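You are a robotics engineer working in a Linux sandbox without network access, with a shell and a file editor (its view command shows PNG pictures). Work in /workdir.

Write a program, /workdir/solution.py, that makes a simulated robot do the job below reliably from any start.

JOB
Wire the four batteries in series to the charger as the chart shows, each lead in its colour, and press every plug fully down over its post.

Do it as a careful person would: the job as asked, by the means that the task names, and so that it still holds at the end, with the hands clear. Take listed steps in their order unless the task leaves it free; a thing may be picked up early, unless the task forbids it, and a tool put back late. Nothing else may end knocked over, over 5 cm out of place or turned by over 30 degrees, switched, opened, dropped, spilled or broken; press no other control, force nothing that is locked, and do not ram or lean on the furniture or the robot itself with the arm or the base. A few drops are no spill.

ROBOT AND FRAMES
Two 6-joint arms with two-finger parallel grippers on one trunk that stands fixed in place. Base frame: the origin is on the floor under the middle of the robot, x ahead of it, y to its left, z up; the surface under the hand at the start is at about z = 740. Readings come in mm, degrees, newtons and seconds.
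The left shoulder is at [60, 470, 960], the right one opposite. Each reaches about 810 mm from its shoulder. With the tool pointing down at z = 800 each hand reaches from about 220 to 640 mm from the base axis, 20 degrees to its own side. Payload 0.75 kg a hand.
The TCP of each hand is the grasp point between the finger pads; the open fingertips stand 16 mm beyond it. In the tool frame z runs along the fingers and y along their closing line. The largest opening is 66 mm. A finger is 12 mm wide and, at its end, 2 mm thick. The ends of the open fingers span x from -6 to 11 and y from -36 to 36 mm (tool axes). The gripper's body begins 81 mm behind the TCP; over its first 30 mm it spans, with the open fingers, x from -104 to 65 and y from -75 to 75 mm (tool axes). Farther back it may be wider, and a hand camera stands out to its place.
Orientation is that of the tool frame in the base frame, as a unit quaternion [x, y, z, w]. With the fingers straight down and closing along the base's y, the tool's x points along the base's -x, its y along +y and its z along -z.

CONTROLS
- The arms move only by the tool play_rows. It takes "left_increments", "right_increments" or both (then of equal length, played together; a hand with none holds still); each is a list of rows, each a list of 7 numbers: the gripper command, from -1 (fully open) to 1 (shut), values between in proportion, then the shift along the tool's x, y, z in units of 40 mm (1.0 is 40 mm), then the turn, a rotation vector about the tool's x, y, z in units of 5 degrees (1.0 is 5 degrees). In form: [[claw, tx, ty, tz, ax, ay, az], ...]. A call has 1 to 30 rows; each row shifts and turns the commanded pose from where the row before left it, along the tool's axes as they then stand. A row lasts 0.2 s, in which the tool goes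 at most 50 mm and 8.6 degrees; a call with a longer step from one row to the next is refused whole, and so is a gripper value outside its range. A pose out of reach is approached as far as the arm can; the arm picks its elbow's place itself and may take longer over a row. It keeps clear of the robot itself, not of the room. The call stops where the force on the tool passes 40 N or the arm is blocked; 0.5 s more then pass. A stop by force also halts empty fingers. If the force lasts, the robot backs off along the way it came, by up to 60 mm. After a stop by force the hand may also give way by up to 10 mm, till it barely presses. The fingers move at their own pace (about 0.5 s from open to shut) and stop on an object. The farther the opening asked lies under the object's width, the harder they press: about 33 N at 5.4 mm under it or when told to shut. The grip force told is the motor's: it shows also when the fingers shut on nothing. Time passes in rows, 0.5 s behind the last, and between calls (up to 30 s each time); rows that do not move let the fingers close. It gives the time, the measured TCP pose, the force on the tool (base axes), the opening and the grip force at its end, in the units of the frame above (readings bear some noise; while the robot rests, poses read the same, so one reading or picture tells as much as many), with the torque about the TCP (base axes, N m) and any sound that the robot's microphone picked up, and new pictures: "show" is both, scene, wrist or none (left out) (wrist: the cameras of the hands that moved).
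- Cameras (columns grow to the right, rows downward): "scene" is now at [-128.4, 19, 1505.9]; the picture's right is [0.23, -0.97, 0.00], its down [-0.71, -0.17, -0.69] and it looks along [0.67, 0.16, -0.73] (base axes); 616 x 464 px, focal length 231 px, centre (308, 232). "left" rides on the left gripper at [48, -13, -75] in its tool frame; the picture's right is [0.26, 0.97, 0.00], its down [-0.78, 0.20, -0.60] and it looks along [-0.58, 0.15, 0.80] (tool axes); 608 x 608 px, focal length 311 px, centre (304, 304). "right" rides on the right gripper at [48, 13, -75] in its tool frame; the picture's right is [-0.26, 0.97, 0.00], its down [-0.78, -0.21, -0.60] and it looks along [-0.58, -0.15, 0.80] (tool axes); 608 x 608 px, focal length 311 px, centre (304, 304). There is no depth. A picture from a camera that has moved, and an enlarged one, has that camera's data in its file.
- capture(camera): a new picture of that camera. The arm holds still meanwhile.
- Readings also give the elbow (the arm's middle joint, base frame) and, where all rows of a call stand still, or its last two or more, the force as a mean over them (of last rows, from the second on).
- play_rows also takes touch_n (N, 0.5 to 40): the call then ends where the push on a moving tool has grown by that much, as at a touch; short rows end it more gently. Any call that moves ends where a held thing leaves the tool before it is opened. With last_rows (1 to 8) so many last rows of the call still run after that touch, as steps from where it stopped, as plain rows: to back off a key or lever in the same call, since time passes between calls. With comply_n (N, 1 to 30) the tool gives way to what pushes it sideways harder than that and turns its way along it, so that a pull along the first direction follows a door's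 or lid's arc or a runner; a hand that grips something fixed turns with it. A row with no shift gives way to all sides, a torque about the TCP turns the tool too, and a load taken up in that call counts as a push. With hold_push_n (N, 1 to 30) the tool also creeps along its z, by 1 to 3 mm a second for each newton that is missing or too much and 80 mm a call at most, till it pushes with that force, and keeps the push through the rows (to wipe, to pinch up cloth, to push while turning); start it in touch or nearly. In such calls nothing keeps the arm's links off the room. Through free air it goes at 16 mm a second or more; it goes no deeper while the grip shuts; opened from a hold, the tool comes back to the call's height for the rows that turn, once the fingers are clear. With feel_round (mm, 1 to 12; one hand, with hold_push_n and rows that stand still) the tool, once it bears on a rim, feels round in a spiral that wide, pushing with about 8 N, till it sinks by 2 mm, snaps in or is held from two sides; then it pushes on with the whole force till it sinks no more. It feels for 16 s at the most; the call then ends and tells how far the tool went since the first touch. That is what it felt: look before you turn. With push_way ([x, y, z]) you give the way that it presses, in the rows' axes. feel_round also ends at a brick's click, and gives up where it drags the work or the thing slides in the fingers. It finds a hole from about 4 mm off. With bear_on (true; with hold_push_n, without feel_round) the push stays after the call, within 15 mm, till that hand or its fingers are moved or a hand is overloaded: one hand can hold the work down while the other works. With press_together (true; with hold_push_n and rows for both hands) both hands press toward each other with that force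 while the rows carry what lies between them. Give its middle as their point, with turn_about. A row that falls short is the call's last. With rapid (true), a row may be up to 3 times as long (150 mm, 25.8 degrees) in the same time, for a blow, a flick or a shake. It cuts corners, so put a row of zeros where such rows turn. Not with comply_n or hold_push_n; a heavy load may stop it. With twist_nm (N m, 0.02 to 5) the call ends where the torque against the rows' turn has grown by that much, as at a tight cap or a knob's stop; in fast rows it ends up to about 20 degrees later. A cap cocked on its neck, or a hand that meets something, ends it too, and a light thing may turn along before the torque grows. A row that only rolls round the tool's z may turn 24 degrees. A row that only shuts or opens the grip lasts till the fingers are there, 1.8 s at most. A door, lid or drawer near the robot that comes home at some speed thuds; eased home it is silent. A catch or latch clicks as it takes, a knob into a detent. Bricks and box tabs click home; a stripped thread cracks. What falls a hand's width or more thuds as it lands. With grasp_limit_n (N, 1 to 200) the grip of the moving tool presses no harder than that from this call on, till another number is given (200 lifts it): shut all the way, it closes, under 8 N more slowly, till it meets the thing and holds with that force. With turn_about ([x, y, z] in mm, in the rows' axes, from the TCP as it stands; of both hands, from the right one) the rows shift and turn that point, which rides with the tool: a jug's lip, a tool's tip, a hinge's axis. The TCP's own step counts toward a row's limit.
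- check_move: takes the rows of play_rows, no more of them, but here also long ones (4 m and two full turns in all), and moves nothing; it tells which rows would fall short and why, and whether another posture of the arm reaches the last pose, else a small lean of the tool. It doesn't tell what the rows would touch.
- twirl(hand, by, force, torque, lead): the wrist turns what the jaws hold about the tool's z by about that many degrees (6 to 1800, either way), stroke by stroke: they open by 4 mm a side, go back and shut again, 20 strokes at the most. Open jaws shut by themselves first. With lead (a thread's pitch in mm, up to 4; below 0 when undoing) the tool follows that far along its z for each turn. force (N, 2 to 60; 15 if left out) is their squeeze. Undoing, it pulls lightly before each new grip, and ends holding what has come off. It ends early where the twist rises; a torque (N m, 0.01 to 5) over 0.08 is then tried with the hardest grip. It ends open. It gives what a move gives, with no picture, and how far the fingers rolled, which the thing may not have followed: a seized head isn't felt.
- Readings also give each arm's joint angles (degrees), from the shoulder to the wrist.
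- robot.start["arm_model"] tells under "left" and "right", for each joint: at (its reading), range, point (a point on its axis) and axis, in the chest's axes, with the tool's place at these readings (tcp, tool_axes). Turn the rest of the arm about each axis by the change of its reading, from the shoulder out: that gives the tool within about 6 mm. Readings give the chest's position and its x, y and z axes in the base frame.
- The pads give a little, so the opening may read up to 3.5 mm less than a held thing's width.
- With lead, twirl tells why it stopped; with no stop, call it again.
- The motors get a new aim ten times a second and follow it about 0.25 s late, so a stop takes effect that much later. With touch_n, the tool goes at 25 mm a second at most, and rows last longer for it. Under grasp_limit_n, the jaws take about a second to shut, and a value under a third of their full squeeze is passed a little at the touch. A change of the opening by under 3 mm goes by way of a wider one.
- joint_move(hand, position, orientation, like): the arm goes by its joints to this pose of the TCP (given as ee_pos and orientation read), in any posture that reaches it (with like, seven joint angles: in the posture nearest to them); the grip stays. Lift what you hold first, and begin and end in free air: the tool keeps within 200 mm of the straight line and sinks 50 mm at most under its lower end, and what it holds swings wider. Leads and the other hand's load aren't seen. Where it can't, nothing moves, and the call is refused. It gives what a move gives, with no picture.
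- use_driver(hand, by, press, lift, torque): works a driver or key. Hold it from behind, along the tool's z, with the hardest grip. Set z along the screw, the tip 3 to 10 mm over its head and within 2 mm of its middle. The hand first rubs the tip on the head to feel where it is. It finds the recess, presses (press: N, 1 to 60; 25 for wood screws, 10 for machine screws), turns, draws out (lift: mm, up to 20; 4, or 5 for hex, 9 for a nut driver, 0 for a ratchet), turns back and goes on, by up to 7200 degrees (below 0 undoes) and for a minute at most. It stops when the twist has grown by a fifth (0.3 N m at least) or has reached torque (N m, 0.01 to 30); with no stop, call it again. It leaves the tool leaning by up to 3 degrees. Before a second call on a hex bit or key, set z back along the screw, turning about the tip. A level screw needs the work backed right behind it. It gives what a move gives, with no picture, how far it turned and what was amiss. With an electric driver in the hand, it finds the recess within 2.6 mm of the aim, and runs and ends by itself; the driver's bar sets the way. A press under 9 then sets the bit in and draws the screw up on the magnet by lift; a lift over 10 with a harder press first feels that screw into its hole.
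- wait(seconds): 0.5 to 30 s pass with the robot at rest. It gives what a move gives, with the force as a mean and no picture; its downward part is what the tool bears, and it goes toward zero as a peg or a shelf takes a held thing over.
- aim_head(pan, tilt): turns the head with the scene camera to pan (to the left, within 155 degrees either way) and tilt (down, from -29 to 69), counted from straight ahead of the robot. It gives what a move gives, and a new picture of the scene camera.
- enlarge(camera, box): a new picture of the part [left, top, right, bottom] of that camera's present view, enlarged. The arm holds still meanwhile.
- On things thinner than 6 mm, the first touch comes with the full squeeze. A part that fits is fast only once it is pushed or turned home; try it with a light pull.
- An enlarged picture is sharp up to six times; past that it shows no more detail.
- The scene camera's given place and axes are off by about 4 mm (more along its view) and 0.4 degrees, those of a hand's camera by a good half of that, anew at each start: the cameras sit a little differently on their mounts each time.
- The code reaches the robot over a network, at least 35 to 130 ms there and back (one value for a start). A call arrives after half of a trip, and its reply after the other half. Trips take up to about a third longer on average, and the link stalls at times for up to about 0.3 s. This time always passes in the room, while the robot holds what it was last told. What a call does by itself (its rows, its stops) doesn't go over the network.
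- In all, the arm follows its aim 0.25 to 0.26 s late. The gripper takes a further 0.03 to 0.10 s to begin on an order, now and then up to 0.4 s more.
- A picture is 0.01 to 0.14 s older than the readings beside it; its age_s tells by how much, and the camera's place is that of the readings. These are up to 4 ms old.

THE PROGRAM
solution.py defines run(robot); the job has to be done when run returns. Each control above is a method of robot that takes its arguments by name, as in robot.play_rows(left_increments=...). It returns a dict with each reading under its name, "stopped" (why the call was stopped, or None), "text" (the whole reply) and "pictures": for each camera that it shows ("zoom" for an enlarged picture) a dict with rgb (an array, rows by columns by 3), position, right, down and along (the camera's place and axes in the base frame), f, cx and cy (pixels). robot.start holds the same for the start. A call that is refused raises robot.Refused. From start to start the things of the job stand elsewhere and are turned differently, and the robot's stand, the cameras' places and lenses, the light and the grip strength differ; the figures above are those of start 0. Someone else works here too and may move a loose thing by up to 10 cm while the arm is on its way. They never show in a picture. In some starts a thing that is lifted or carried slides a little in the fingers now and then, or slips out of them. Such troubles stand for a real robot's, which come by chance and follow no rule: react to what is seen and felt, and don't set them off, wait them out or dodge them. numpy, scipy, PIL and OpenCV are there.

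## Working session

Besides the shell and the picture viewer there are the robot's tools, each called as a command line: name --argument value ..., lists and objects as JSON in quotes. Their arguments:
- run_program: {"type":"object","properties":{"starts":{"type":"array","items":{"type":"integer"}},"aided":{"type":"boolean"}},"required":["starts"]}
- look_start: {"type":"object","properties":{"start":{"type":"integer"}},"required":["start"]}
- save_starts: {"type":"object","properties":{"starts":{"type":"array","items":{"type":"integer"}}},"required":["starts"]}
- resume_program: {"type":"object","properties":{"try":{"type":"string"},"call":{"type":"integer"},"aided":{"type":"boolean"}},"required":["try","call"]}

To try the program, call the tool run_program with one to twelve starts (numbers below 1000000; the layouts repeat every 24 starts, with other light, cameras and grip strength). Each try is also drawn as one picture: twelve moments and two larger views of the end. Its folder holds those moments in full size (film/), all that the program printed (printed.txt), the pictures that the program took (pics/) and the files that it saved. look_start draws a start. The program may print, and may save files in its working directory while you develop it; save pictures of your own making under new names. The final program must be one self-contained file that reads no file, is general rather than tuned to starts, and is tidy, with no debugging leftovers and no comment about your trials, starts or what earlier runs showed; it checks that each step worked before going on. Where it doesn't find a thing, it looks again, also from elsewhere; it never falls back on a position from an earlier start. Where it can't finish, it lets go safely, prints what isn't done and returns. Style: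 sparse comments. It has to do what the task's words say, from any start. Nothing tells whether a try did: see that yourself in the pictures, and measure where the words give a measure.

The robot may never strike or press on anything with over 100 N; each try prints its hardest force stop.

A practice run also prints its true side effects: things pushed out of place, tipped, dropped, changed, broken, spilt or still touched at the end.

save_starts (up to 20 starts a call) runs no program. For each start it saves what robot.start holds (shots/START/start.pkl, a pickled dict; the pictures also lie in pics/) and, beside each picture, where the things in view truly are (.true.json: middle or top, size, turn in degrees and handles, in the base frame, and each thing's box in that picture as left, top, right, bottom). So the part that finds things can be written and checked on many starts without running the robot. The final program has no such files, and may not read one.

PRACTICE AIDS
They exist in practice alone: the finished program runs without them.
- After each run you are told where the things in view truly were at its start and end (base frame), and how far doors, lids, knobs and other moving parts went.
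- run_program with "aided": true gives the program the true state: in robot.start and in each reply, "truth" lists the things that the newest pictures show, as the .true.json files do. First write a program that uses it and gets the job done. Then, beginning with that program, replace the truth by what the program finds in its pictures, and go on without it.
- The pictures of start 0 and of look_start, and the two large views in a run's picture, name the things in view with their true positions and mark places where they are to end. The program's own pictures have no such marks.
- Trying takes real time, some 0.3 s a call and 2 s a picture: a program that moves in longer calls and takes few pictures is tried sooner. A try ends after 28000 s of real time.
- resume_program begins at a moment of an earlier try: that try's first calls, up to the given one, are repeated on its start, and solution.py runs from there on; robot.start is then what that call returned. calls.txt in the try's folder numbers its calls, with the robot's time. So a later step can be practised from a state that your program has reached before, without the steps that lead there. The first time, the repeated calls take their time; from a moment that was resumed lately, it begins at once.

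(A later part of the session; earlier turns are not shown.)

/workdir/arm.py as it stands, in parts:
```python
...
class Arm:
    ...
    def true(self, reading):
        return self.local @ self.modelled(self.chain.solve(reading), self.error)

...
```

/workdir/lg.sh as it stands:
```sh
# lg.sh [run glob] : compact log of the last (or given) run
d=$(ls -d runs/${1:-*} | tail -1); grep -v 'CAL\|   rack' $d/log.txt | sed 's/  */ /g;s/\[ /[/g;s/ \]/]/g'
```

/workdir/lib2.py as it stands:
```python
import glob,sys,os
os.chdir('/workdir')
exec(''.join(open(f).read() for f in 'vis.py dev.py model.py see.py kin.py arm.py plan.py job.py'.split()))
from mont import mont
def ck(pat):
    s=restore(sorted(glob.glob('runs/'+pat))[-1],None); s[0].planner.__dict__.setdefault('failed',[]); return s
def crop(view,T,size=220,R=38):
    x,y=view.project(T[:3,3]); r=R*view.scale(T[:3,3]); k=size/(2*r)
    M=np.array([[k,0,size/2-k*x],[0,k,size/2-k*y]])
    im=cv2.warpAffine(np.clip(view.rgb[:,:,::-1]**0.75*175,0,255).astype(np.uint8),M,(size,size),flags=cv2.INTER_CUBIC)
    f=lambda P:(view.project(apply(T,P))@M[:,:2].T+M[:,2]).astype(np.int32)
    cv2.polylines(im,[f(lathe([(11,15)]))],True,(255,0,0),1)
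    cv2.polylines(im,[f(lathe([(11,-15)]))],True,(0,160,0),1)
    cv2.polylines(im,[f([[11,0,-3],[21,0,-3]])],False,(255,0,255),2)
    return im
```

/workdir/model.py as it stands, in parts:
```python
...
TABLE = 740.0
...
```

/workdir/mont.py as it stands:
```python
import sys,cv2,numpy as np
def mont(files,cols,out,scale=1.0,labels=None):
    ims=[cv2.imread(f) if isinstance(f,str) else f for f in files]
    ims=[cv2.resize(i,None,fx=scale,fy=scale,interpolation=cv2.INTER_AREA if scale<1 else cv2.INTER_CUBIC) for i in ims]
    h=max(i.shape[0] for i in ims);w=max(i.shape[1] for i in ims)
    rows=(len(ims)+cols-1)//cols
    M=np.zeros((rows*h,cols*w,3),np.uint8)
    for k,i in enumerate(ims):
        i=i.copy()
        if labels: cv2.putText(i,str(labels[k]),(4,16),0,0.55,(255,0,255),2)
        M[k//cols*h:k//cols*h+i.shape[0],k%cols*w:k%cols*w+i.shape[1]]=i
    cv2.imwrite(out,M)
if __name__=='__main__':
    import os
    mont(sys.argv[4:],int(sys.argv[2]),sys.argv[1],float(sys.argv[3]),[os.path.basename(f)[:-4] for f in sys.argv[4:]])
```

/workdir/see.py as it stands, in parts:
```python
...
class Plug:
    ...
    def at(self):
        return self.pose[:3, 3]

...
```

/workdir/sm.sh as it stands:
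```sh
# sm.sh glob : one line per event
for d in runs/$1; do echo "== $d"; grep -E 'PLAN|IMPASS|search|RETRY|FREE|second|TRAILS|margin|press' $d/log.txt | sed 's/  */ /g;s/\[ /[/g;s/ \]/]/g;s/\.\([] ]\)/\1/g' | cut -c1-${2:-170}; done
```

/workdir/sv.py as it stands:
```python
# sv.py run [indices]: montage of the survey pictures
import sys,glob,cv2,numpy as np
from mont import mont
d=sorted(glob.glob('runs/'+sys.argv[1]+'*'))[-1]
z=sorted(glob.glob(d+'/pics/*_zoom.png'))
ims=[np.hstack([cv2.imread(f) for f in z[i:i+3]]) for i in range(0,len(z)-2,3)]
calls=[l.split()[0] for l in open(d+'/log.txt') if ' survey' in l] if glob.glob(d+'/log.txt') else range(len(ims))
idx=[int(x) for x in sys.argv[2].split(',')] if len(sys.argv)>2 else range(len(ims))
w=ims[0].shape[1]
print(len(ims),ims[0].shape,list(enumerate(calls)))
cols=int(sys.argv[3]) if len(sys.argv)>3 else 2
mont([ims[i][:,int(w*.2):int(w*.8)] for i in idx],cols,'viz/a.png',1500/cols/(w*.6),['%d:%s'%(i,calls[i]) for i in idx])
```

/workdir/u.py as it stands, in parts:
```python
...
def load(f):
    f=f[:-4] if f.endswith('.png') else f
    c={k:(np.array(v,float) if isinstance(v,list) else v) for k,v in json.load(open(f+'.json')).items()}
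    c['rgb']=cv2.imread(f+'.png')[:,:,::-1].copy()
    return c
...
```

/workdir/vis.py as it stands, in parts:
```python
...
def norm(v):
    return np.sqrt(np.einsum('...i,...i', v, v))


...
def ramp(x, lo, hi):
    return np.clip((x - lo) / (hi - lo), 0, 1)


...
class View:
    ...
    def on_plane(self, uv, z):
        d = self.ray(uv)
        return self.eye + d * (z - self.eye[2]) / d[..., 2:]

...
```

View /workdir/viz/a.png

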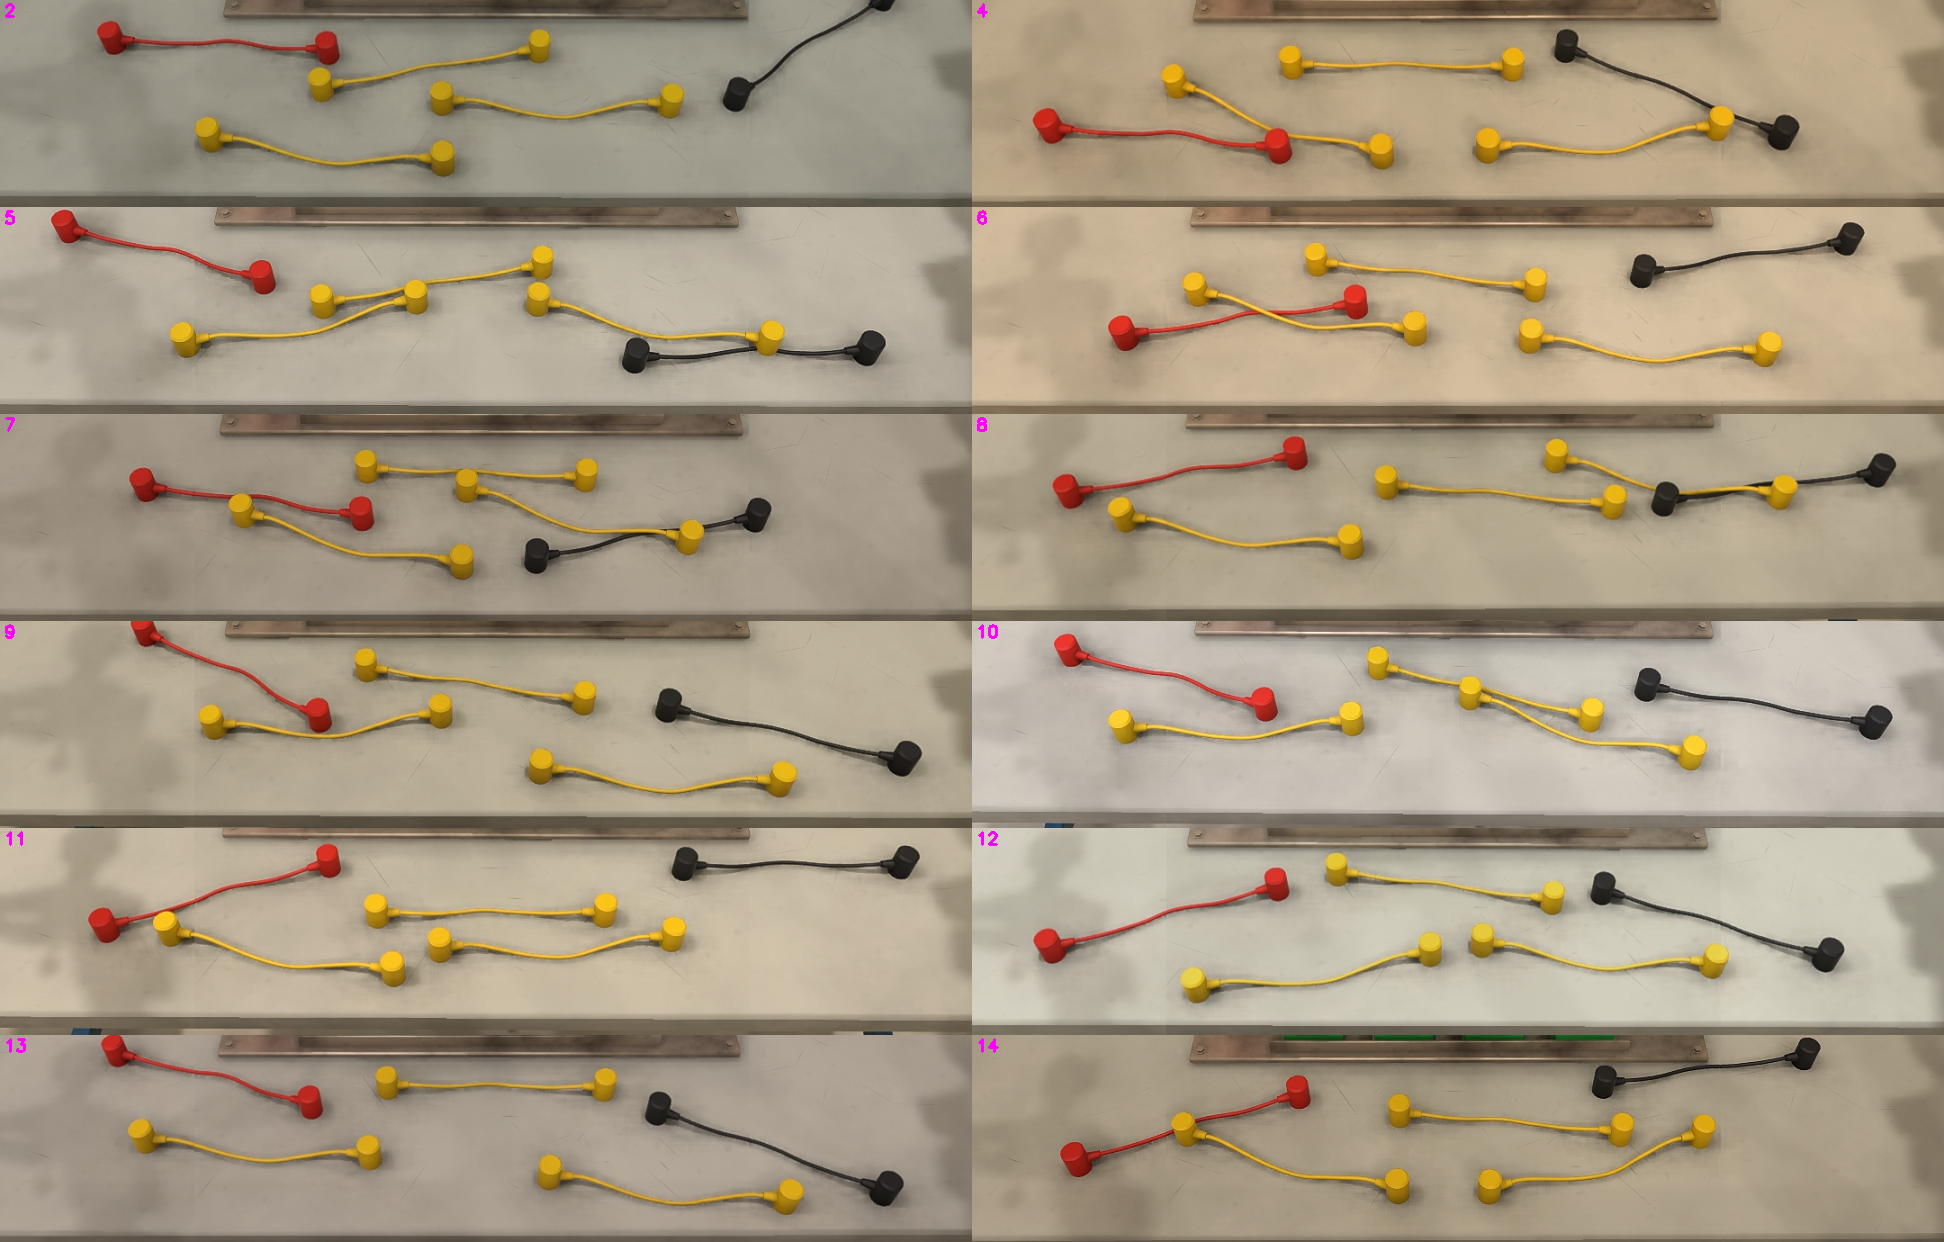

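View /workdir/viz/b.png

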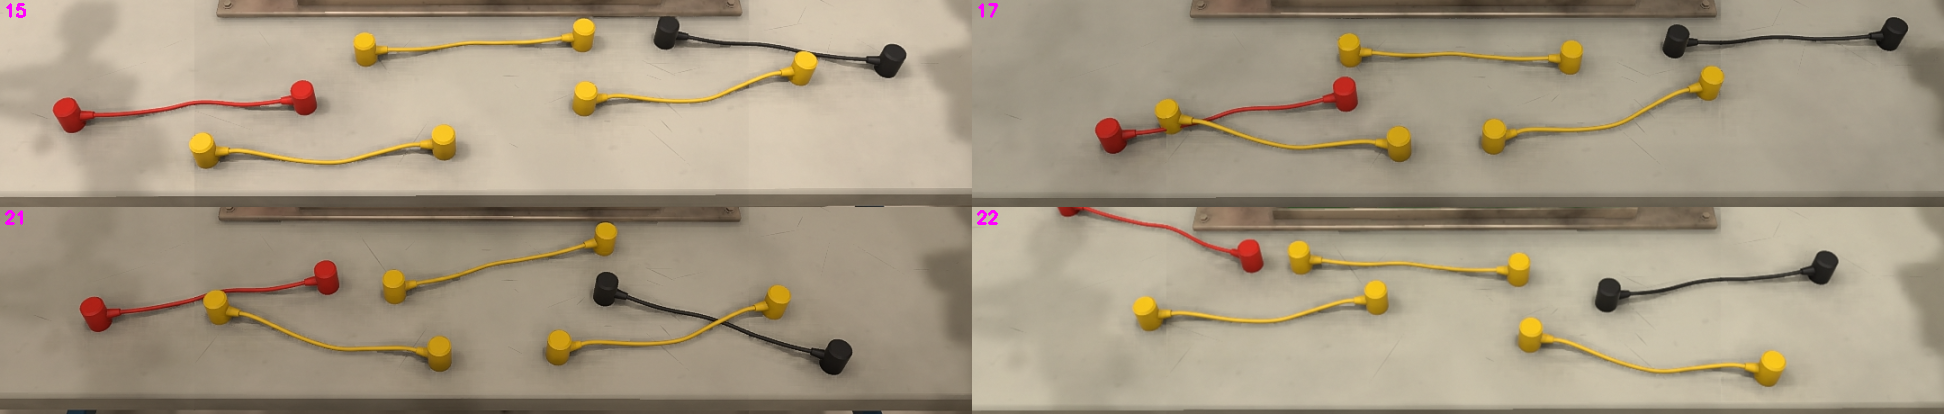

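```bash
cd /workdir && cat > t35.py <<'E'
exec(open('lib2.py').read())
import json
for s in range(24):
    th=json.load(open(f'shots/{s}/pics/000_scene.true.json'))['things']
    odd=[(t['name'],np.round(t['centre'],1).tolist(),t.get('size')) for t in th if 'plug' in t['name'] and abs(t['centre'][2]-755)>0.6]
    print(s,odd)
for f in sorted(glob.glob('runs/*/ck_0006_plan*')):
    job=ck(f[5:])[0]
    out=[]
    for a in job.plugs:
        for b in job.plugs:
            if b is a or b is a.mate or not b.mate or id(b)<id(b.mate): continue
            t=np.linspace(0,1,len(b.way)); 
            z=TABLE+2.5+9.5*ramp(np.minimum(t,1-t),0.3,0.05)
            C=job.bench.on_plane(b.way,z[:,None]); C=np.vstack([np.linspace(p,q,5) for p,q in zip(C,C[1:])])
            d=norm((C-a.at)[:,:2]).min(); d0=norm((b.cable-a.at)[:,:2]).min()
            if d<30: out.append('%s%s-%s %.1f (%.1f)'%(a.colour[0],a.at[:2].round(),b.colour[0],d,d0))
    print(f[5:18],int(f.split('start')[1].split('/')[0])%24,out)
E
python3 t35.py
```

```text
0 []
1 []
2 []
3 []
4 []
5 []
6 []
7 []
8 []
9 []
10 []
11 []
12 []
13 []
14 []
15 []
16 []
17 []
18 []
19 [('yellow plug', [365.0, 209.0, 756.0], [31.0, 22.0, 30.0])]
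20 []
21 []
22 []
23 []
035_start62/c 14 ['y[390. 243.]-r 14.0 (12.1)']
035_start65/c 17 ['y[347. 259.]-r 10.2 (7.0)']
036_start56/c 8 ['y[ 402. -328.]-b 20.9 (19.6)', 'b[ 395. -214.]-y 20.0 (18.2)']
036_start58/c 10 ['r[394. 175.]-y 27.8 (29.5)', 'y[ 382. -145.]-y 23.2 (24.9)', 'y[408. -27.]-y 12.0 (10.9)']
036_start86/c 14 ['y[380. 253.]-r 12.3 (10.4)']
036_start89/c 17 ['y[355. 257.]-r 6.5 (7.1)']
038_start100/ 4 ['r[324. 153.]-y 20.2 (19.9)', 'y[ 347. -260.]-b 19.7 (24.0)']
038_start101/ 5 ['y[383. 146.]-y 21.9 (23.5)', 'y[ 343. -278.]-b 8.0 (8.4)', 'y[388.  56.]-y 19.5 (19.5)']
038_start102/ 6 ['r[380.  85.]-y 24.2 (20.9)']
038_start103/ 7 ['y[379. 223.]-r 26.2 (24.8)', 'y[ 350. -205.]-b 15.5 (16.8)', 'y[409.   6.]-y 24.6 (23.6)']
038_start105/ 9 ['r[384. 146.]-y 15.7 (16.8)']
038_start107/ 11 ['y[379. 290.]-r 26.0 (29.7)']
038_start108/ 12 []
038_start109/ 13 []
038_start111/ 15 []
038_start113/ 17 ['y[360. 258.]-r 9.4 (6.1)']
038_start117/ 21 ['y[375. 245.]-r 26.9 (25.0)']
038_start118/ 22 []
```

```bash
cd /workdir && sh sm.sh 035_start65 150 | grep -v press; sh sm.sh 036_start89 150| grep -v press; sh sm.sh 038_start101 150 | grep -v press | head -20; sh sm.sh 038_start113 150 | grep -v press; ls runs/038_start101 runs/038_start101/film
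```

```text
== runs/035_start65
 6 PLAN right black p[449.4 -451.9 755.5] tilt 3 boot 89/-2 -> charger - boot 110 lay 155 cost 4.7 grip az -0 tilt 30 [-11 43 101 36 47 -131]
 42 FREE charger - D 161 az 149 p[413.5 -159.9 751] tilt 90 boot 34/66 top rel -24 share 0.70 link 0.87
 42 second inf stand inf
 42 PLAN right black p[551 -243.7 850] tilt 0 boot 106/0 -> charger - boot 160 lay -155 cost 6.7 grip az -30 tilt 20 [20 48 65 16 58 -65]
 74 FREE charger - D 158 az -164 p[399.4 -288.5 751] tilt 90 boot 54/6 top rel -53 share 0.63 link 0.92
 74 second inf stand inf
 74 PLAN right black p[551 -243.7 850] tilt 0 boot 167/0 -> charger - boot 120 lay 165 cost 9.5 grip az -30 tilt 15 [21 62 38 9 87 -117]
 106 FREE charger - D 164 az 158 p[399 -181.2 751] tilt 90 boot 36/64 top rel -32 share 0.64 link 0.88
 106 second inf stand inf
 106 PLAN right black p[551 -243.7 850] tilt 0 boot 119/0 -> charger - boot -60 lay -105 cost 10.5 grip az 180 tilt 30 [37 59 48 -35 79 106]
 107 RETRY the rack is not in sight
 113 FREE charger - D 164 az 158 p[399.1 -181.4 751] tilt 90 boot 36/54 top rel -32 share 0.65 link 0.88
 113 second inf stand inf
 113 PLAN right black p[551 -243.7 850] tilt 0 boot 119/0 -> charger - boot 160 lay -155 cost 10.7 grip az -30 tilt 20 [19 51 60 17 64 -77]
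 133 RETRY the black plug did not stay on charger -
 140 FREE charger - D 156 az -162 p[402.5 -291 751] tilt 90 boot 55/14 top rel -52 share 0.62 link 0.92
 140 PLAN right black p[551 -243.7 850] tilt 0 boot 160/0 -> charger - boot 160 cost 1.6 grip az -150 tilt 20 [28 44 73 -12 45 23]
 155 FREE charger - D 156 az -162 p[402.3 -291.1 751] tilt 90 boot 57/17 top rel -51 share 0.68 link 0.93
 155 second inf stand inf
 155 PLAN right black p[551 -243.7 850] tilt 0 boot 159/0 -> charger - boot -60 lay -105 cost 10.6 grip az 180 tilt 25 [33 46 70 -30 52 69]
 189 FREE charger - D 157 az -98 p[529.8 -398.8 751] tilt 90 boot 48/-8 top rel 55 share 0.70 link 0.82
 189 PLAN right black p[529.8 -398.8 751] tilt 90 boot 48/-8 -> 4 - boot 30 cost 6.1 grip az -80 tilt 60 [-0 70 47 17 85 36]
 220 PLAN right yellow p[327 -46.8 755.1] tilt 1 boot -71/-0 -> 3 - boot -80 lay -125 cost 4.7 grip az 180 tilt 35 [47 51 86 51 39 -106]
 256 FREE 3 - D 165 az -117 p[433.2 -203.3 751] tilt 90 boot -5/35 top rel 22 share 0.68 link 0.98
 256 PLAN right yellow p[433.2 -203.3 751] tilt 90 boot -5/35 -> 4 + boot -150 cost 6.0 grip az -120 tilt 50 [21 47 103 76 35 43]
 293 PLAN left yellow p[347 258.6 755.4] tilt 2 boot -95/-0 -> 2 - boot -90 lay -135 cost 9.0 grip az 10 tilt 30 [-23 34 122 -73 25 132]
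 338 FREE 2 - D 167 az -124 p[413.8 -100 751] tilt 90 boot -0/10 top rel 34 share 0.38 link 0.97
 338 second inf stand inf
 338 PLAN left yellow p[507.2 38.6 850] tilt 0 boot -92/0 -> 2 - boot -90 lay -135 cost 11.4 grip az -0 tilt 30 [-37 62 42 -26 61 64]
 390 FREE 2 - D 158 az -124 p[418.5 -92.8 751] tilt 90 boot -10/40 top rel 24 share 0.59 link 0.97
 390 second inf stand inf
 390 PLAN left yellow p[507.2 38.6 850] tilt 0 boot -90/0 -> 2 - boot -110 lay -155 cost 13.3 grip az 10 tilt 35 [-37 56 54 -30 47 58]
 426 FREE 2 - D 179 az -115 p[431.9 -123.6 755.4] tilt 2 boot 83/0 top rel -69 share 0.79 link 0.97
 426 PLAN right yellow p[431.9 -123.6 755.4] tilt 2 boot 83/0 -> 3 + boot 170 cost 3.3 grip az -120 tilt 35 [58 60 66 -46 64 119]
 460 margin -6.344599497555947 [47 34 61 6 61 177] 8/63
 460 IMPASSABLE right 1 - 20.2
 460 margin -6.344599497555947 [47 34 61 6 61 177] 8/63
 460 IMPASSABLE right 1 - 22.2
 460 PLAN right yellow p[464 -44.5 751] tilt 90 boot -87/89 -> [345 100 759.1] boot -90 lay -90 cost 6.2 grip az 180 tilt 65 [55 64 57 -32 47 -108]
 469 RETRY the right arm stopped: stopped in row 26 (right hand): the force on the tool passed its limit at 40 N (the readings are from after the stop
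 477 PLAN left yellow p[507.2 38.6 850] tilt 0 boot -105/0 -> 2 - boot -105 cost 0.1 grip az 10 tilt 35 [-35 62 43 -33 61 72]
 492 PLAN right yellow p[357 -56.5 751] tilt 90 boot -8/18 -> 1 - boot 170 lay -145 cost 13.8 grip az -110 tilt 55 [46 48 96 67 23 80]
 499 RETRY the right arm stopped: stopped in row 24 (right hand): the held thing left the tool; the commanded pose is now the measured one
 508 search left
 510 search right
 510 RETRY no way to take a yellow lead
 515 search left
 517 search right
 517 RETRY no way to take a yellow lead
 522 search left
 524 search right
 524 RETRY no way to take a yellow lead
 529 search left
 531 search right
 531 RETRY no way to take a yellow lead
== runs/036_start89
 6 PLAN right black p[456 -453.4 755.6] tilt 3 boot 88/-2 -> 4 - boot -70 lay -115 cost 5.2 grip az 180 tilt 30 [20 47 95 -43 55 140]
 40 FREE 4 - D 168 az -107 p[465.8 -313.7 751] tilt 90 boot 20/-0 top rel 37 share 0.66 link 0.93
 40 PLAN right black p[465.8 -313.7 751] tilt 90 boot 20/-0 -> charger - boot 140 cost 4.1 grip az -90 tilt 50 [4 56 82 39 64 47]
 46 RETRY the right arm stopped: stopped in row 8 (right hand): the held thing left the tool; the commanded pose is now the measured one
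 53 FREE 4 - D 183 az -98 p[488.6 -333.7 751] tilt 90 boot 66/16 top rel 74 share 0.70 link 0.94
 53 PLAN right black p[488.6 -333.7 751] tilt 90 boot 66/16 -> charger - boot 150 cost 7.2 grip az -100 tilt 55 [9 69 51 18 89 25]
 82 PLAN right yellow p[334.1 -48.4 755.1] tilt 1 boot -72/-0 -> 3 - boot -100 lay -145 cost 6.4 grip az 180 tilt 30 [49 51 85 42 38 -95]
 118 FREE 3 - D 163 az -134 p[401.2 -175.3 751] tilt 90 boot -23/13 top rel 21 share 0.70 link 0.98
 118 PLAN right yellow p[401.2 -175.3 751] tilt 90 boot -23/13 -> 4 + boot -160 cost 6.3 grip az -110 tilt 50 [29 44 112 96 30 51]
 133 margin -0.9394442549611085 [17 79 16 48 86 -92] 2/3
 134 margin -0.9960259111016967 [17 79 15 48 87 -91] 0/3
 135 margin -1.1107075219730178 [17 79 15 48 87 -92] 0/3
 136 margin -0.6103384267631554 [17 79 17 48 86 -92] 0/2
 138 margin -1.4835534945506879 [17 78 14 48 88 -90] 3/4
 140 margin -1.143887542868697 [17 77 15 48 88 -90] 0/4
 141 margin -0.45363391122605207 [17 77 17 48 86 -92] 1/2
 142 margin -0.45363391122605207 [17 77 17 48 86 -92] 1/2
 143 margin -0.6032681912562566 [17 78 17 48 86 -92] 0/2
 145 margin -0.7708054320497922 [17 77 16 46 86 -92] 0/2
 146 margin -1.3754736042230888 [16 76 14 47 89 -90] 2/3
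 147 margin -1.2358788329261188 [16 76 14 47 89 -90] 0/33
 152 PLAN right yellow p[425.5 -127 755.3] tilt 1 boot 84/-0 -> 2 - boot -180 lay -135 cost 9.3 grip az -150 tilt 35 [57 69 48 -35 84 133]
 160 margin -33.29425769440454 [49 78 -0 -3 96 6] 5/6
 160 RETRY the right arm cannot go that way
 162 TRAILS [2.3 0.9 13] [-12.2 -12.8 19.1]
 168 PLAN right yellow p[431.1 -138.2 755.4] tilt 2 boot 48/2 -> 2 - boot -180 lay -135 cost 10.9 grip az -110 tilt 40 [57 67 52 -39 82 132]
 201 FREE 2 - D 147 az -146 p[393.1 -46.1 751] tilt 90 boot 75/5 top rel -50 share 0.70 link 0.96
 201 PLAN left yellow p[393.1 -46.1 751] tilt 90 boot 75/5 -> 3 + boot -160 cost 6.5 grip az 100 tilt 60 [-65 62 62 37 36 103]
 209 margin -0.7649411058577572 [-43 67 40 -36 12 39] 6/7
 210 margin -0.8701531266071362 [-43 68 40 -44 11 48] 1/2
 211 margin -2.2129909648585753 [-45 68 41 -13 7 14] 1/6
 218 TRAILS [-0.8 -0.3 -14.6] [10.6 -14.9 -7.7]
 227 TRAILS [-0.2 -2.6 -13.4] [11.6 -14.1 -7.3]
 239 PLAN left yellow p[325.8 39.2 755.1] tilt 0 boot 80/-0 -> 1 - boot -170 lay -125 cost 6.3 grip az 160 tilt 35 [-46 53 82 -48 45 108]
 274 FREE 1 - D 152 az -147 p[386 50.2 751] tilt 90 boot 72/58 top rel -51 share 0.57 link 0.98
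 274 PLAN left yellow p[386 50.2 751] tilt 90 boot 72/58 -> 2 + boot -170 cost 4.2 grip az 150 tilt 50 [-63 51 93 84 24 60]
 296 TRAILS [-3.1 2.1 -12.6] [7.2 -7.3 -6]
 308 RETRY no way to take a red lead
 311 RETRY no way to take a red lead
 314 RETRY no way to take a red lead
 317 RETRY no way to take a red lead
 320 RETRY no way to take a red lead
 323 RETRY no way to take a red lead
== runs/038_start101
 6 PLAN right black p[332.5 -369.1 755.5] tilt 2 boot 90/-2 -> 4 - boot -80 lay -125 cost 4.6 grip az 180 tilt 30 [38 37 114 -33 54 156]
 49 RETRY the black plug does not go fully down on 4 -
 55 FREE 4 - D 145 az -104 p[479.2 -286.1 751] tilt 90 boot 59/19 top rel 73 share 0.66 link 0.88
 55 PLAN right black p[515.4 -146.1 850] tilt 0 boot -81/0 -> 4 - boot -81 cost 0.4 grip az 20 tilt 25 [44 62 39 -25 86 110]
 85 FREE 4 - D 145 az -104 p[479.7 -286.4 751] tilt 90 boot 59/20 top rel 74 share 0.68 link 0.86
 85 second 20.6 stand inf
 85 PLAN right black p[515.4 -146.1 850] tilt 0 boot -73/0 -> 4 - boot -60 lay -105 cost 15.4 grip az 180 tilt 30 [25 54 55 32 69 -92]
 126 FREE 4 - D 176 az -101 p[481.8 -318.7 751] tilt 90 boot 52/28 top rel 63 share 0.71 link 0.88
 126 PLAN right black p[481.8 -318.7 751] tilt 90 boot 52/28 -> charger - boot 170 cost 5.8 grip az -120 tilt 50 [6 69 52 25 90 40]
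 132 RETRY the fingers missed the black plug
 138 FREE 4 - D 171 az -106 p[469.4 -310.6 751] tilt 90 boot 56/16 top rel -109 share 0.61 link 0.84
 138 second inf stand inf
 138 PLAN right black p[515.4 -146.1 850] tilt 0 boot -62/0 -> 4 - boot 110 lay 155 cost 17.2 grip az 10 tilt 30 [46 60 44 -31 81 106]
 181 RETRY the black plug does not go fully down on 4 -
 188 FREE 4 - D 156 az 144 p[388.7 -54.7 751] tilt 90 boot -11/71 top rel -65 share 0.49 link 0.84
 188 PLAN right black p[515.4 -146.1 850] tilt 0 boot 106/0 -> 4 - boot 106 cost 0.2 grip az -170 tilt 25 [44 64 35 -24 89 112]
 204 search left
 206 search right p[387.8 -53.8 758.5] tilt 41 boot -15/16
 206 second inf stand 13.5
== runs/038_start113
 6 PLAN right black p[455.9 -453.5 755.6] tilt 3 boot 89/-2 -> 4 - boot -70 lay -115 cost 5.2 grip az 180 tilt 30 [19 45 97 -44 54 139]
 40 FREE 4 - D 152 az -109 p[469 -298.1 751] tilt 90 boot 33/7 top rel 51 share 0.60 link 0.93
 40 PLAN right black p[469 -298.1 751] tilt 90 boot 33/7 -> charger - boot 150 cost 4.4 grip az -100 tilt 50 [7 61 70 32 75 47]
 74 PLAN right yellow p[336.9 -47.5 755.2] tilt 1 boot -72/-0 -> 3 - boot -100 lay -145 cost 6.5 grip az 180 tilt 30 [49 51 85 42 36 -95]
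 109 FREE 3 - D 156 az -132 p[412.3 -174.2 751] tilt 90 boot -17/-12 top rel 25 share 0.60 link 0.98
 109 PLAN right yellow p[412.3 -174.2 751] tilt 90 boot -17/-12 -> 4 + boot 170 cost 4.7 grip az -80 tilt 50 [28 45 109 92 30 47]
runs/038_start101:
calls.txt
ck_0006_plan.pkl
ck_0015_mount.pkl
ck_0052_step.pkl
ck_0055_plan.pkl
ck_0081_step.pkl
ck_0085_plan.pkl
ck_0094_mount.pkl
ck_0121_step.pkl
ck_0126_plan.pkl
ck_0135_step.pkl
ck_0138_plan.pkl
ck_0147_mount.pkl
ck_0185_step.pkl
ck_0188_plan.pkl
ck_0198_step.pkl
ck_0202_plan.pkl
ck_0211_step.pkl
ck_0214_plan.pkl
ck_0225_mount.pkl
ck_0266_step.pkl
ck_0269_plan.pkl
ck_0279_step.pkl
ck_0283_plan.pkl
ck_0298_step.pkl
ck_0302_plan.pkl
ck_0309_mount.pkl
ck_0332_step.pkl
ck_0337_plan.pkl
ck_0344_mount.pkl
ck_0363_step.pkl
ck_0367_plan.pkl
ck_0375_mount.pkl
ck_0397_step.pkl
ck_0402_plan.pkl
ck_0411_mount.pkl
ck_0429_step.pkl
ck_0433_plan.pkl
ck_0442_mount.pkl
ck_0466_step.pkl
ck_0470_plan.pkl
ck_0485_step.pkl
ck_0488_plan.pkl
ck_0504_step.pkl
ck_0508_plan.pkl
ck_0518_mount.pkl
ck_0538_step.pkl
ck_0542_plan.pkl
ck_0550_mount.pkl
ck_0574_step.pkl
ck_0578_plan.pkl
ck_0586_mount.pkl
ck_0605_step.pkl
ck_0609_plan.pkl
ck_0617_mount.pkl
ck_0637_step.pkl
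ck_0641_plan.pkl
ck_0653_mount.pkl
ck_0673_step.pkl
ck_0677_plan.pkl
ck_0688_step.pkl
ck_0692_plan.pkl
ck_0700_mount.pkl
ck_0721_step.pkl
ck_0725_plan.pkl
ck_0733_mount.pkl
ck_0757_step.pkl
ck_0761_plan.pkl
ck_0769_mount.pkl
ck_0789_step.pkl
ck_0793_plan.pkl
ck_0801_mount.pkl
ck_0822_step.pkl
ck_0826_plan.pkl
ck_0834_mount.pkl
ck_0855_step.pkl
ck_0859_plan.pkl
ck_0868_mount.pkl
ck_0886_step.pkl
ck_0891_plan.pkl
ck_0900_mount.pkl
film
film.png
log.txt
pics
printed.txt
solution.py

runs/038_start101/film:
00_0s.png
01_69s.png
02_118s.png
03_200s.png
04_325s.png
05_518s.png
06_805s.png
07_996s.png
08_1244s.png
09_1536s.png
10_1904s.png
11_2266s.png
```

```bash
cd /workdir && python3 sv.py 035_start65 9,10,11,12,13,14 2
```

```text
21 (464, 1848, 3) [(0, '6'), (1, '42'), (2, '74'), (3, '106'), (4, '113'), (5, '140'), (6, '155'), (7, '189'), (8, '220'), (9, '256'), (10, '293'), (11, '338'), (12, '390'), (13, '426'), (14, '460'), (15, '477'), (16, '492'), (17, '506'), (18, '513'), (19, '520'), (20, '527')]
```

View /workdir/viz/a.png

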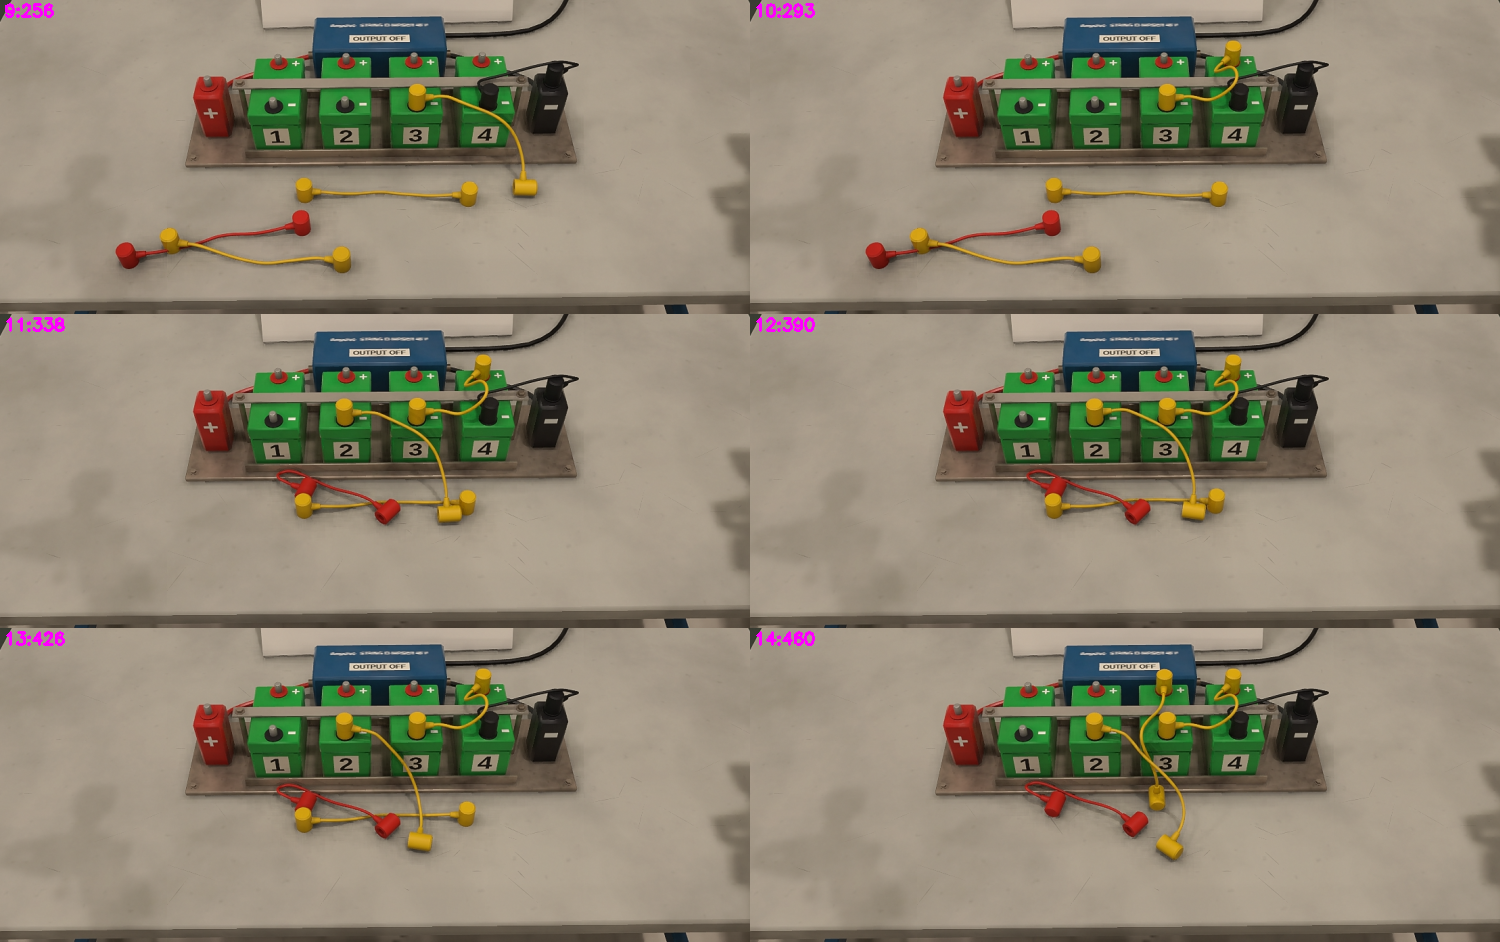

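```bash
cd /workdir && sh lg.sh 035_start65 | awk '$1>=293 && $1<=304' | cut -c1-150; ls runs/035_start65/pics | grep png | tr '\n' ' ' | cut -c1-6000 | tr ' ' '\n' | awk -F_ '$1>=315 && $1<=350' | tr '\n' ' '
```

```text
 293 proud charger - -1.3 [-0.8 0.1 -0.7] [11.5 36.] core 1.00
 293 proud 4 - -3.8 [-2.1 0.4 -2.] [19.6 34.] core 1.00
 293 proud 3 - -1.2 [-0.5 -0. -0.8] [30.7 41.] core 1.00
 293 proud 4 + -1.4 [-0.6 0.1 -0.9] [22.1 34.] core 1.00
 293 survey r[326 309]0.80/1~0.8 r[373 95]0.80/1~0.8 y[418 -125]0.80/2~0.9 y[318 41]0.79/1~1.0 y[426 94]0.79/1~0.9 y[347 259]0.73/2~1.0
 293 route room 67 n 40
 293 PLAN left yellow p[347. 258.6 755.4] tilt 2 boot -95/-0 -> 2 - boot -90 lay -135 cost 9.0 grip az 10 tilt 30 [-23. 34. 122. -73. 25. 132.]
 294 inspect 0.73 p[352.7 257.3 751.9] tilt 1 boot -94/-0 off [5.6 -1.2 -3.4]
 295 near 28 80/98 p[347. 258.6 755.2] tilt 1 boot -95/-1 miss [-8.6 -1. -25.5]
 296 near 0 83/115 p[347. 258.6 755.2] tilt 2 boot -96/-1 miss [-1.2 0.2 0.2]
 297 width 20.8
 298 held [3.3 0. 9.3] [-28.4 1.2 -49.8] 53/78
 300 held [3.6 0. 9.] [-26. 0.5 -51.1] 56/75
 300 foot [1.9 -18.1 35.5] lean [-1.5 1.9] F [-13.2 10.2 -1.2]
 301 held [3.6 -0.3 9.1] [-25.2 -1.1 -51.4] 59/74
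 301 foot [-0.8 -1.6 25.3] lean [-1.5 0.2] F [14.4 -12.7 -1.3]
 302 held [3.7 -0.3 9.] [-25. -1.3 -51.5] 60/74
 302 foot [-0.6 0.3 24.2] lean [-0.1 0.1] F [-12.9 10.6 -0.8]
 303 held [3.7 -0.3 9.] [-24.7 -1.3 -51.7] 59/74
 303 foot [0.5 -0.6 18.8] lean [-0.1 0.5] F [2.8 -1.7 3.6]
 304 held [3.7 -0.3 9.] [-24.8 -1.5 -51.6] 59/74
 304 foot [-0.3 -3. 13.2] lean [-0.5 0.3] F [2.1 -1. 9.8]
319_right.png 321_right.png 326_right.png 328_right.png 331_zoom.png 332_zoom.png 333_zoom.png 334_left.png 336_left.png 337_left.png 339_left.png 341_left.png 342_left.png 343_left.png 344_left.png 345_left.png 346_left.png 347_left.png 348_left.png 349_left.png 350_left.png 
```

```bash
cd /workdir && python3 mont.py viz/a.png 3 0.85 runs/035_start65/pics/{334,336,337,339,341,342}_left.png
```

```text
(no output)
```

View /workdir/viz/a.png

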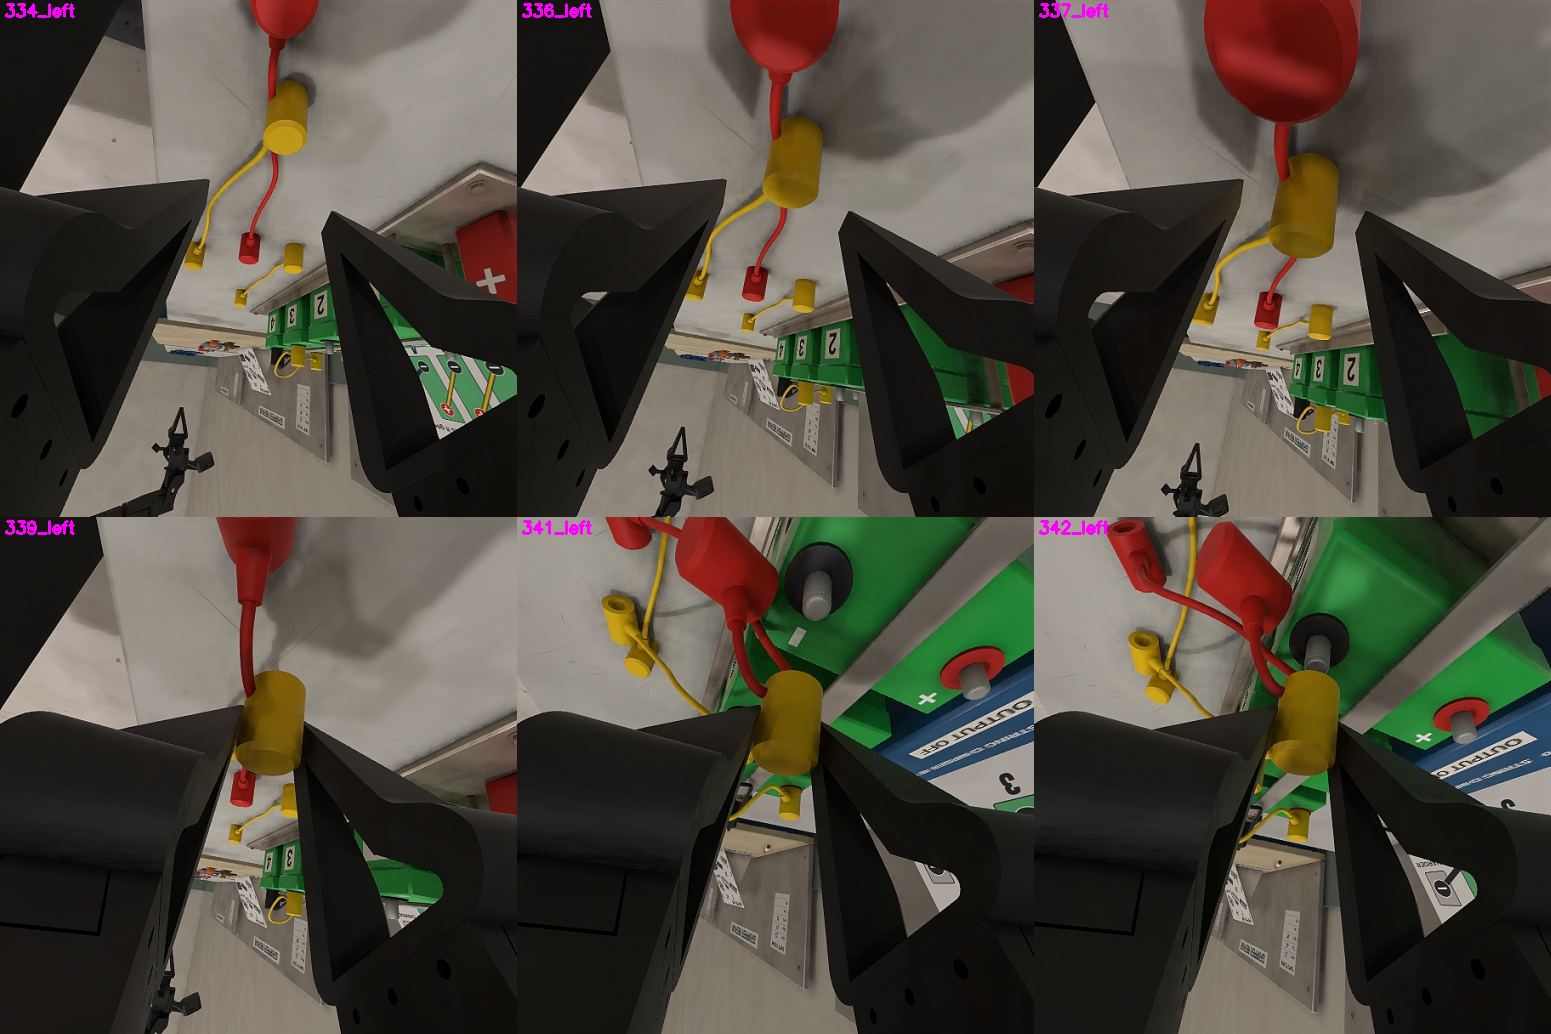

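```bash
cd /workdir && sh lg.sh 035_start65 | awk '$1>=304 && $1<=336' | cut -c1-150; ls runs/035_start65/pics | grep png | awk -F_ '$1>=343 && $1<=385' | tr '\n' ' '; python3 mont.py viz/a.png 4 0.65 $(ls runs/035_start65/pics/*_left.png | awk -F'[/_]' '$5>=343 && $5<=375' | head -20)
```

```text
 304 held [3.7 -0.3 9.] [-24.8 -1.5 -51.6] 59/74
 304 foot [-0.3 -3. 13.2] lean [-0.5 0.3] F [2.1 -1. 9.8]
 305 held [3.7 -0.2 9.] [-24.5 -1. -51.8] 61/76
 305 foot [-0.6 -0.8 26.] lean [0.6 0.1] F [1.8 -2.4 -6.8]
 306 held [3.8 -0.1 8.9] [-24.2 -0.6 -52.] 62/75
 306 foot [1.2 -1.2 26.8] lean [0.1 0.8] F [15. -14.3 -1.2]
 307 held [3.7 -0.2 9.] [-24.5 -0.8 -51.8] 58/74
 307 foot [0.7 0.1 16.3] lean [-0.3 -0.4] F [-3.6 3.3 3.]
 308 held [3.7 -0.3 9.] [-24.7 -1.5 -51.7] 58/74
 308 foot [-0.2 -2.4 12.8] lean [-0.7 -0.1] F [4.4 -3.2 13.6]
 309 held [3.8 -0.2 9.] [-24.3 -1.1 -51.9] 61/74
 309 foot [-1.3 -0.9 26.8] lean [0.2 0.5] F [1.3 -1.1 -6.4]
 310 held [3.8 -0.3 8.9] [-24.2 -1.3 -51.9] 61/74
 310 foot [2.3 -1.2 24.3] lean [-0.1 0.3] F [-12.1 9.8 0.4]
 311 held [3.8 -0.2 9.] [-24.3 -0.9 -51.9] 61/75
 311 foot [3.1 0.2 19.5] lean [0. -0.] F [14.1 -10.5 -0.6]
 312 held [3.8 -0.2 9.] [-24.4 -0.9 -51.8] 58/75
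 312 foot [2.1 -1.5 32.5] lean [0.1 0.] F [13.9 -10.9 -2.4]
 313 held [3.8 -0.2 9.] [-24.3 -0.9 -51.9] 61/74
 313 foot [1.2 2.4 19.3] lean [0.2 -0.1] F [3.5 -2.5 2.1]
 314 held [3.8 -0.2 8.9] [-24.2 -1.1 -51.9] 63/74
 314 foot [2.2 1.9 15.6] lean [0.2 -0.3] F [-11.3 9.9 0.3]
 315 held [3.8 -0.2 8.9] [-24.1 -1. -52.] 63/74
 315 foot [3.9 0.5 13.7] lean [-0.1 0.4] F [2.7 -1. 11.3]
 316 held [3.8 -0.3 8.9] [-24.4 -1.1 -51.8] 65/75
 316 foot [-3.7 2.4 25.8] lean [0.6 -1.1] F [3. -2.6 -5.2]
 317 held [3.7 -0.2 9.] [-24.9 -0.9 -51.6] 63/74
 317 foot [-2.2 -0.1 23.] lean [0.1 -0.7] F [1.2 -2.4 3.3]
 318 held [3.7 -0.3 9.] [-24.8 -1.2 -51.6] 64/74
 318 foot [-2.7 0.6 19.] lean [-0.2 -0.1] F [13.5 -12.2 -1.9]
 319 held [3.7 -0.3 8.9] [-25.1 -1.4 -51.5] 64/74
 319 foot [0.1 0. 8.7] lean [-0.8 0.2] F [-6.2 5.3 3.5]
 320 sink 2 [0.3 -0.4 4.8] [-13.9 11.7 5.1]
 321 sink 4 [0.1 -0.2 1.6] [-1.1 0.7 10.3]
 322 sink 6 [0.1 0.1 -0.2] [-8.2 7.3 11.2]
 326 posted 2 - [0.5 -0.5 -1.4] lean [1.5 -1.1] 88/96 core 1.00
 328 sink 5 [0.2 0.6 -0.9] [13.6 -10.6 3.6]
 329 sink 12 [-0.3 1.3 -0.9] [9.6 -10. 8.8]
 330 sink 20 [-0.4 1.3 -1.1] [-5.3 4. 13.4]
 331 press [-0.4 1.3 -1.2] F [-5.1 3.3 13.7]
 333 posted 2 - [0.1 -0.1 -1.6] lean [-0.7 1.2] 83/91 core 1.00
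343_left.png 344_left.png 345_left.png 346_left.png 347_left.png 348_left.png 349_left.png 350_left.png 351_left.png 352_left.png 353_left.png 355_left.png 356_left.png 357_left.png 358_left.png 359_left.png 360_left.png 361_left.png 368_left.png 373_left.png 375_left.png 378_zoom.png 379_zoom.png 380_zoom.png 381_left.png 383_left.png 384_left.png 
```

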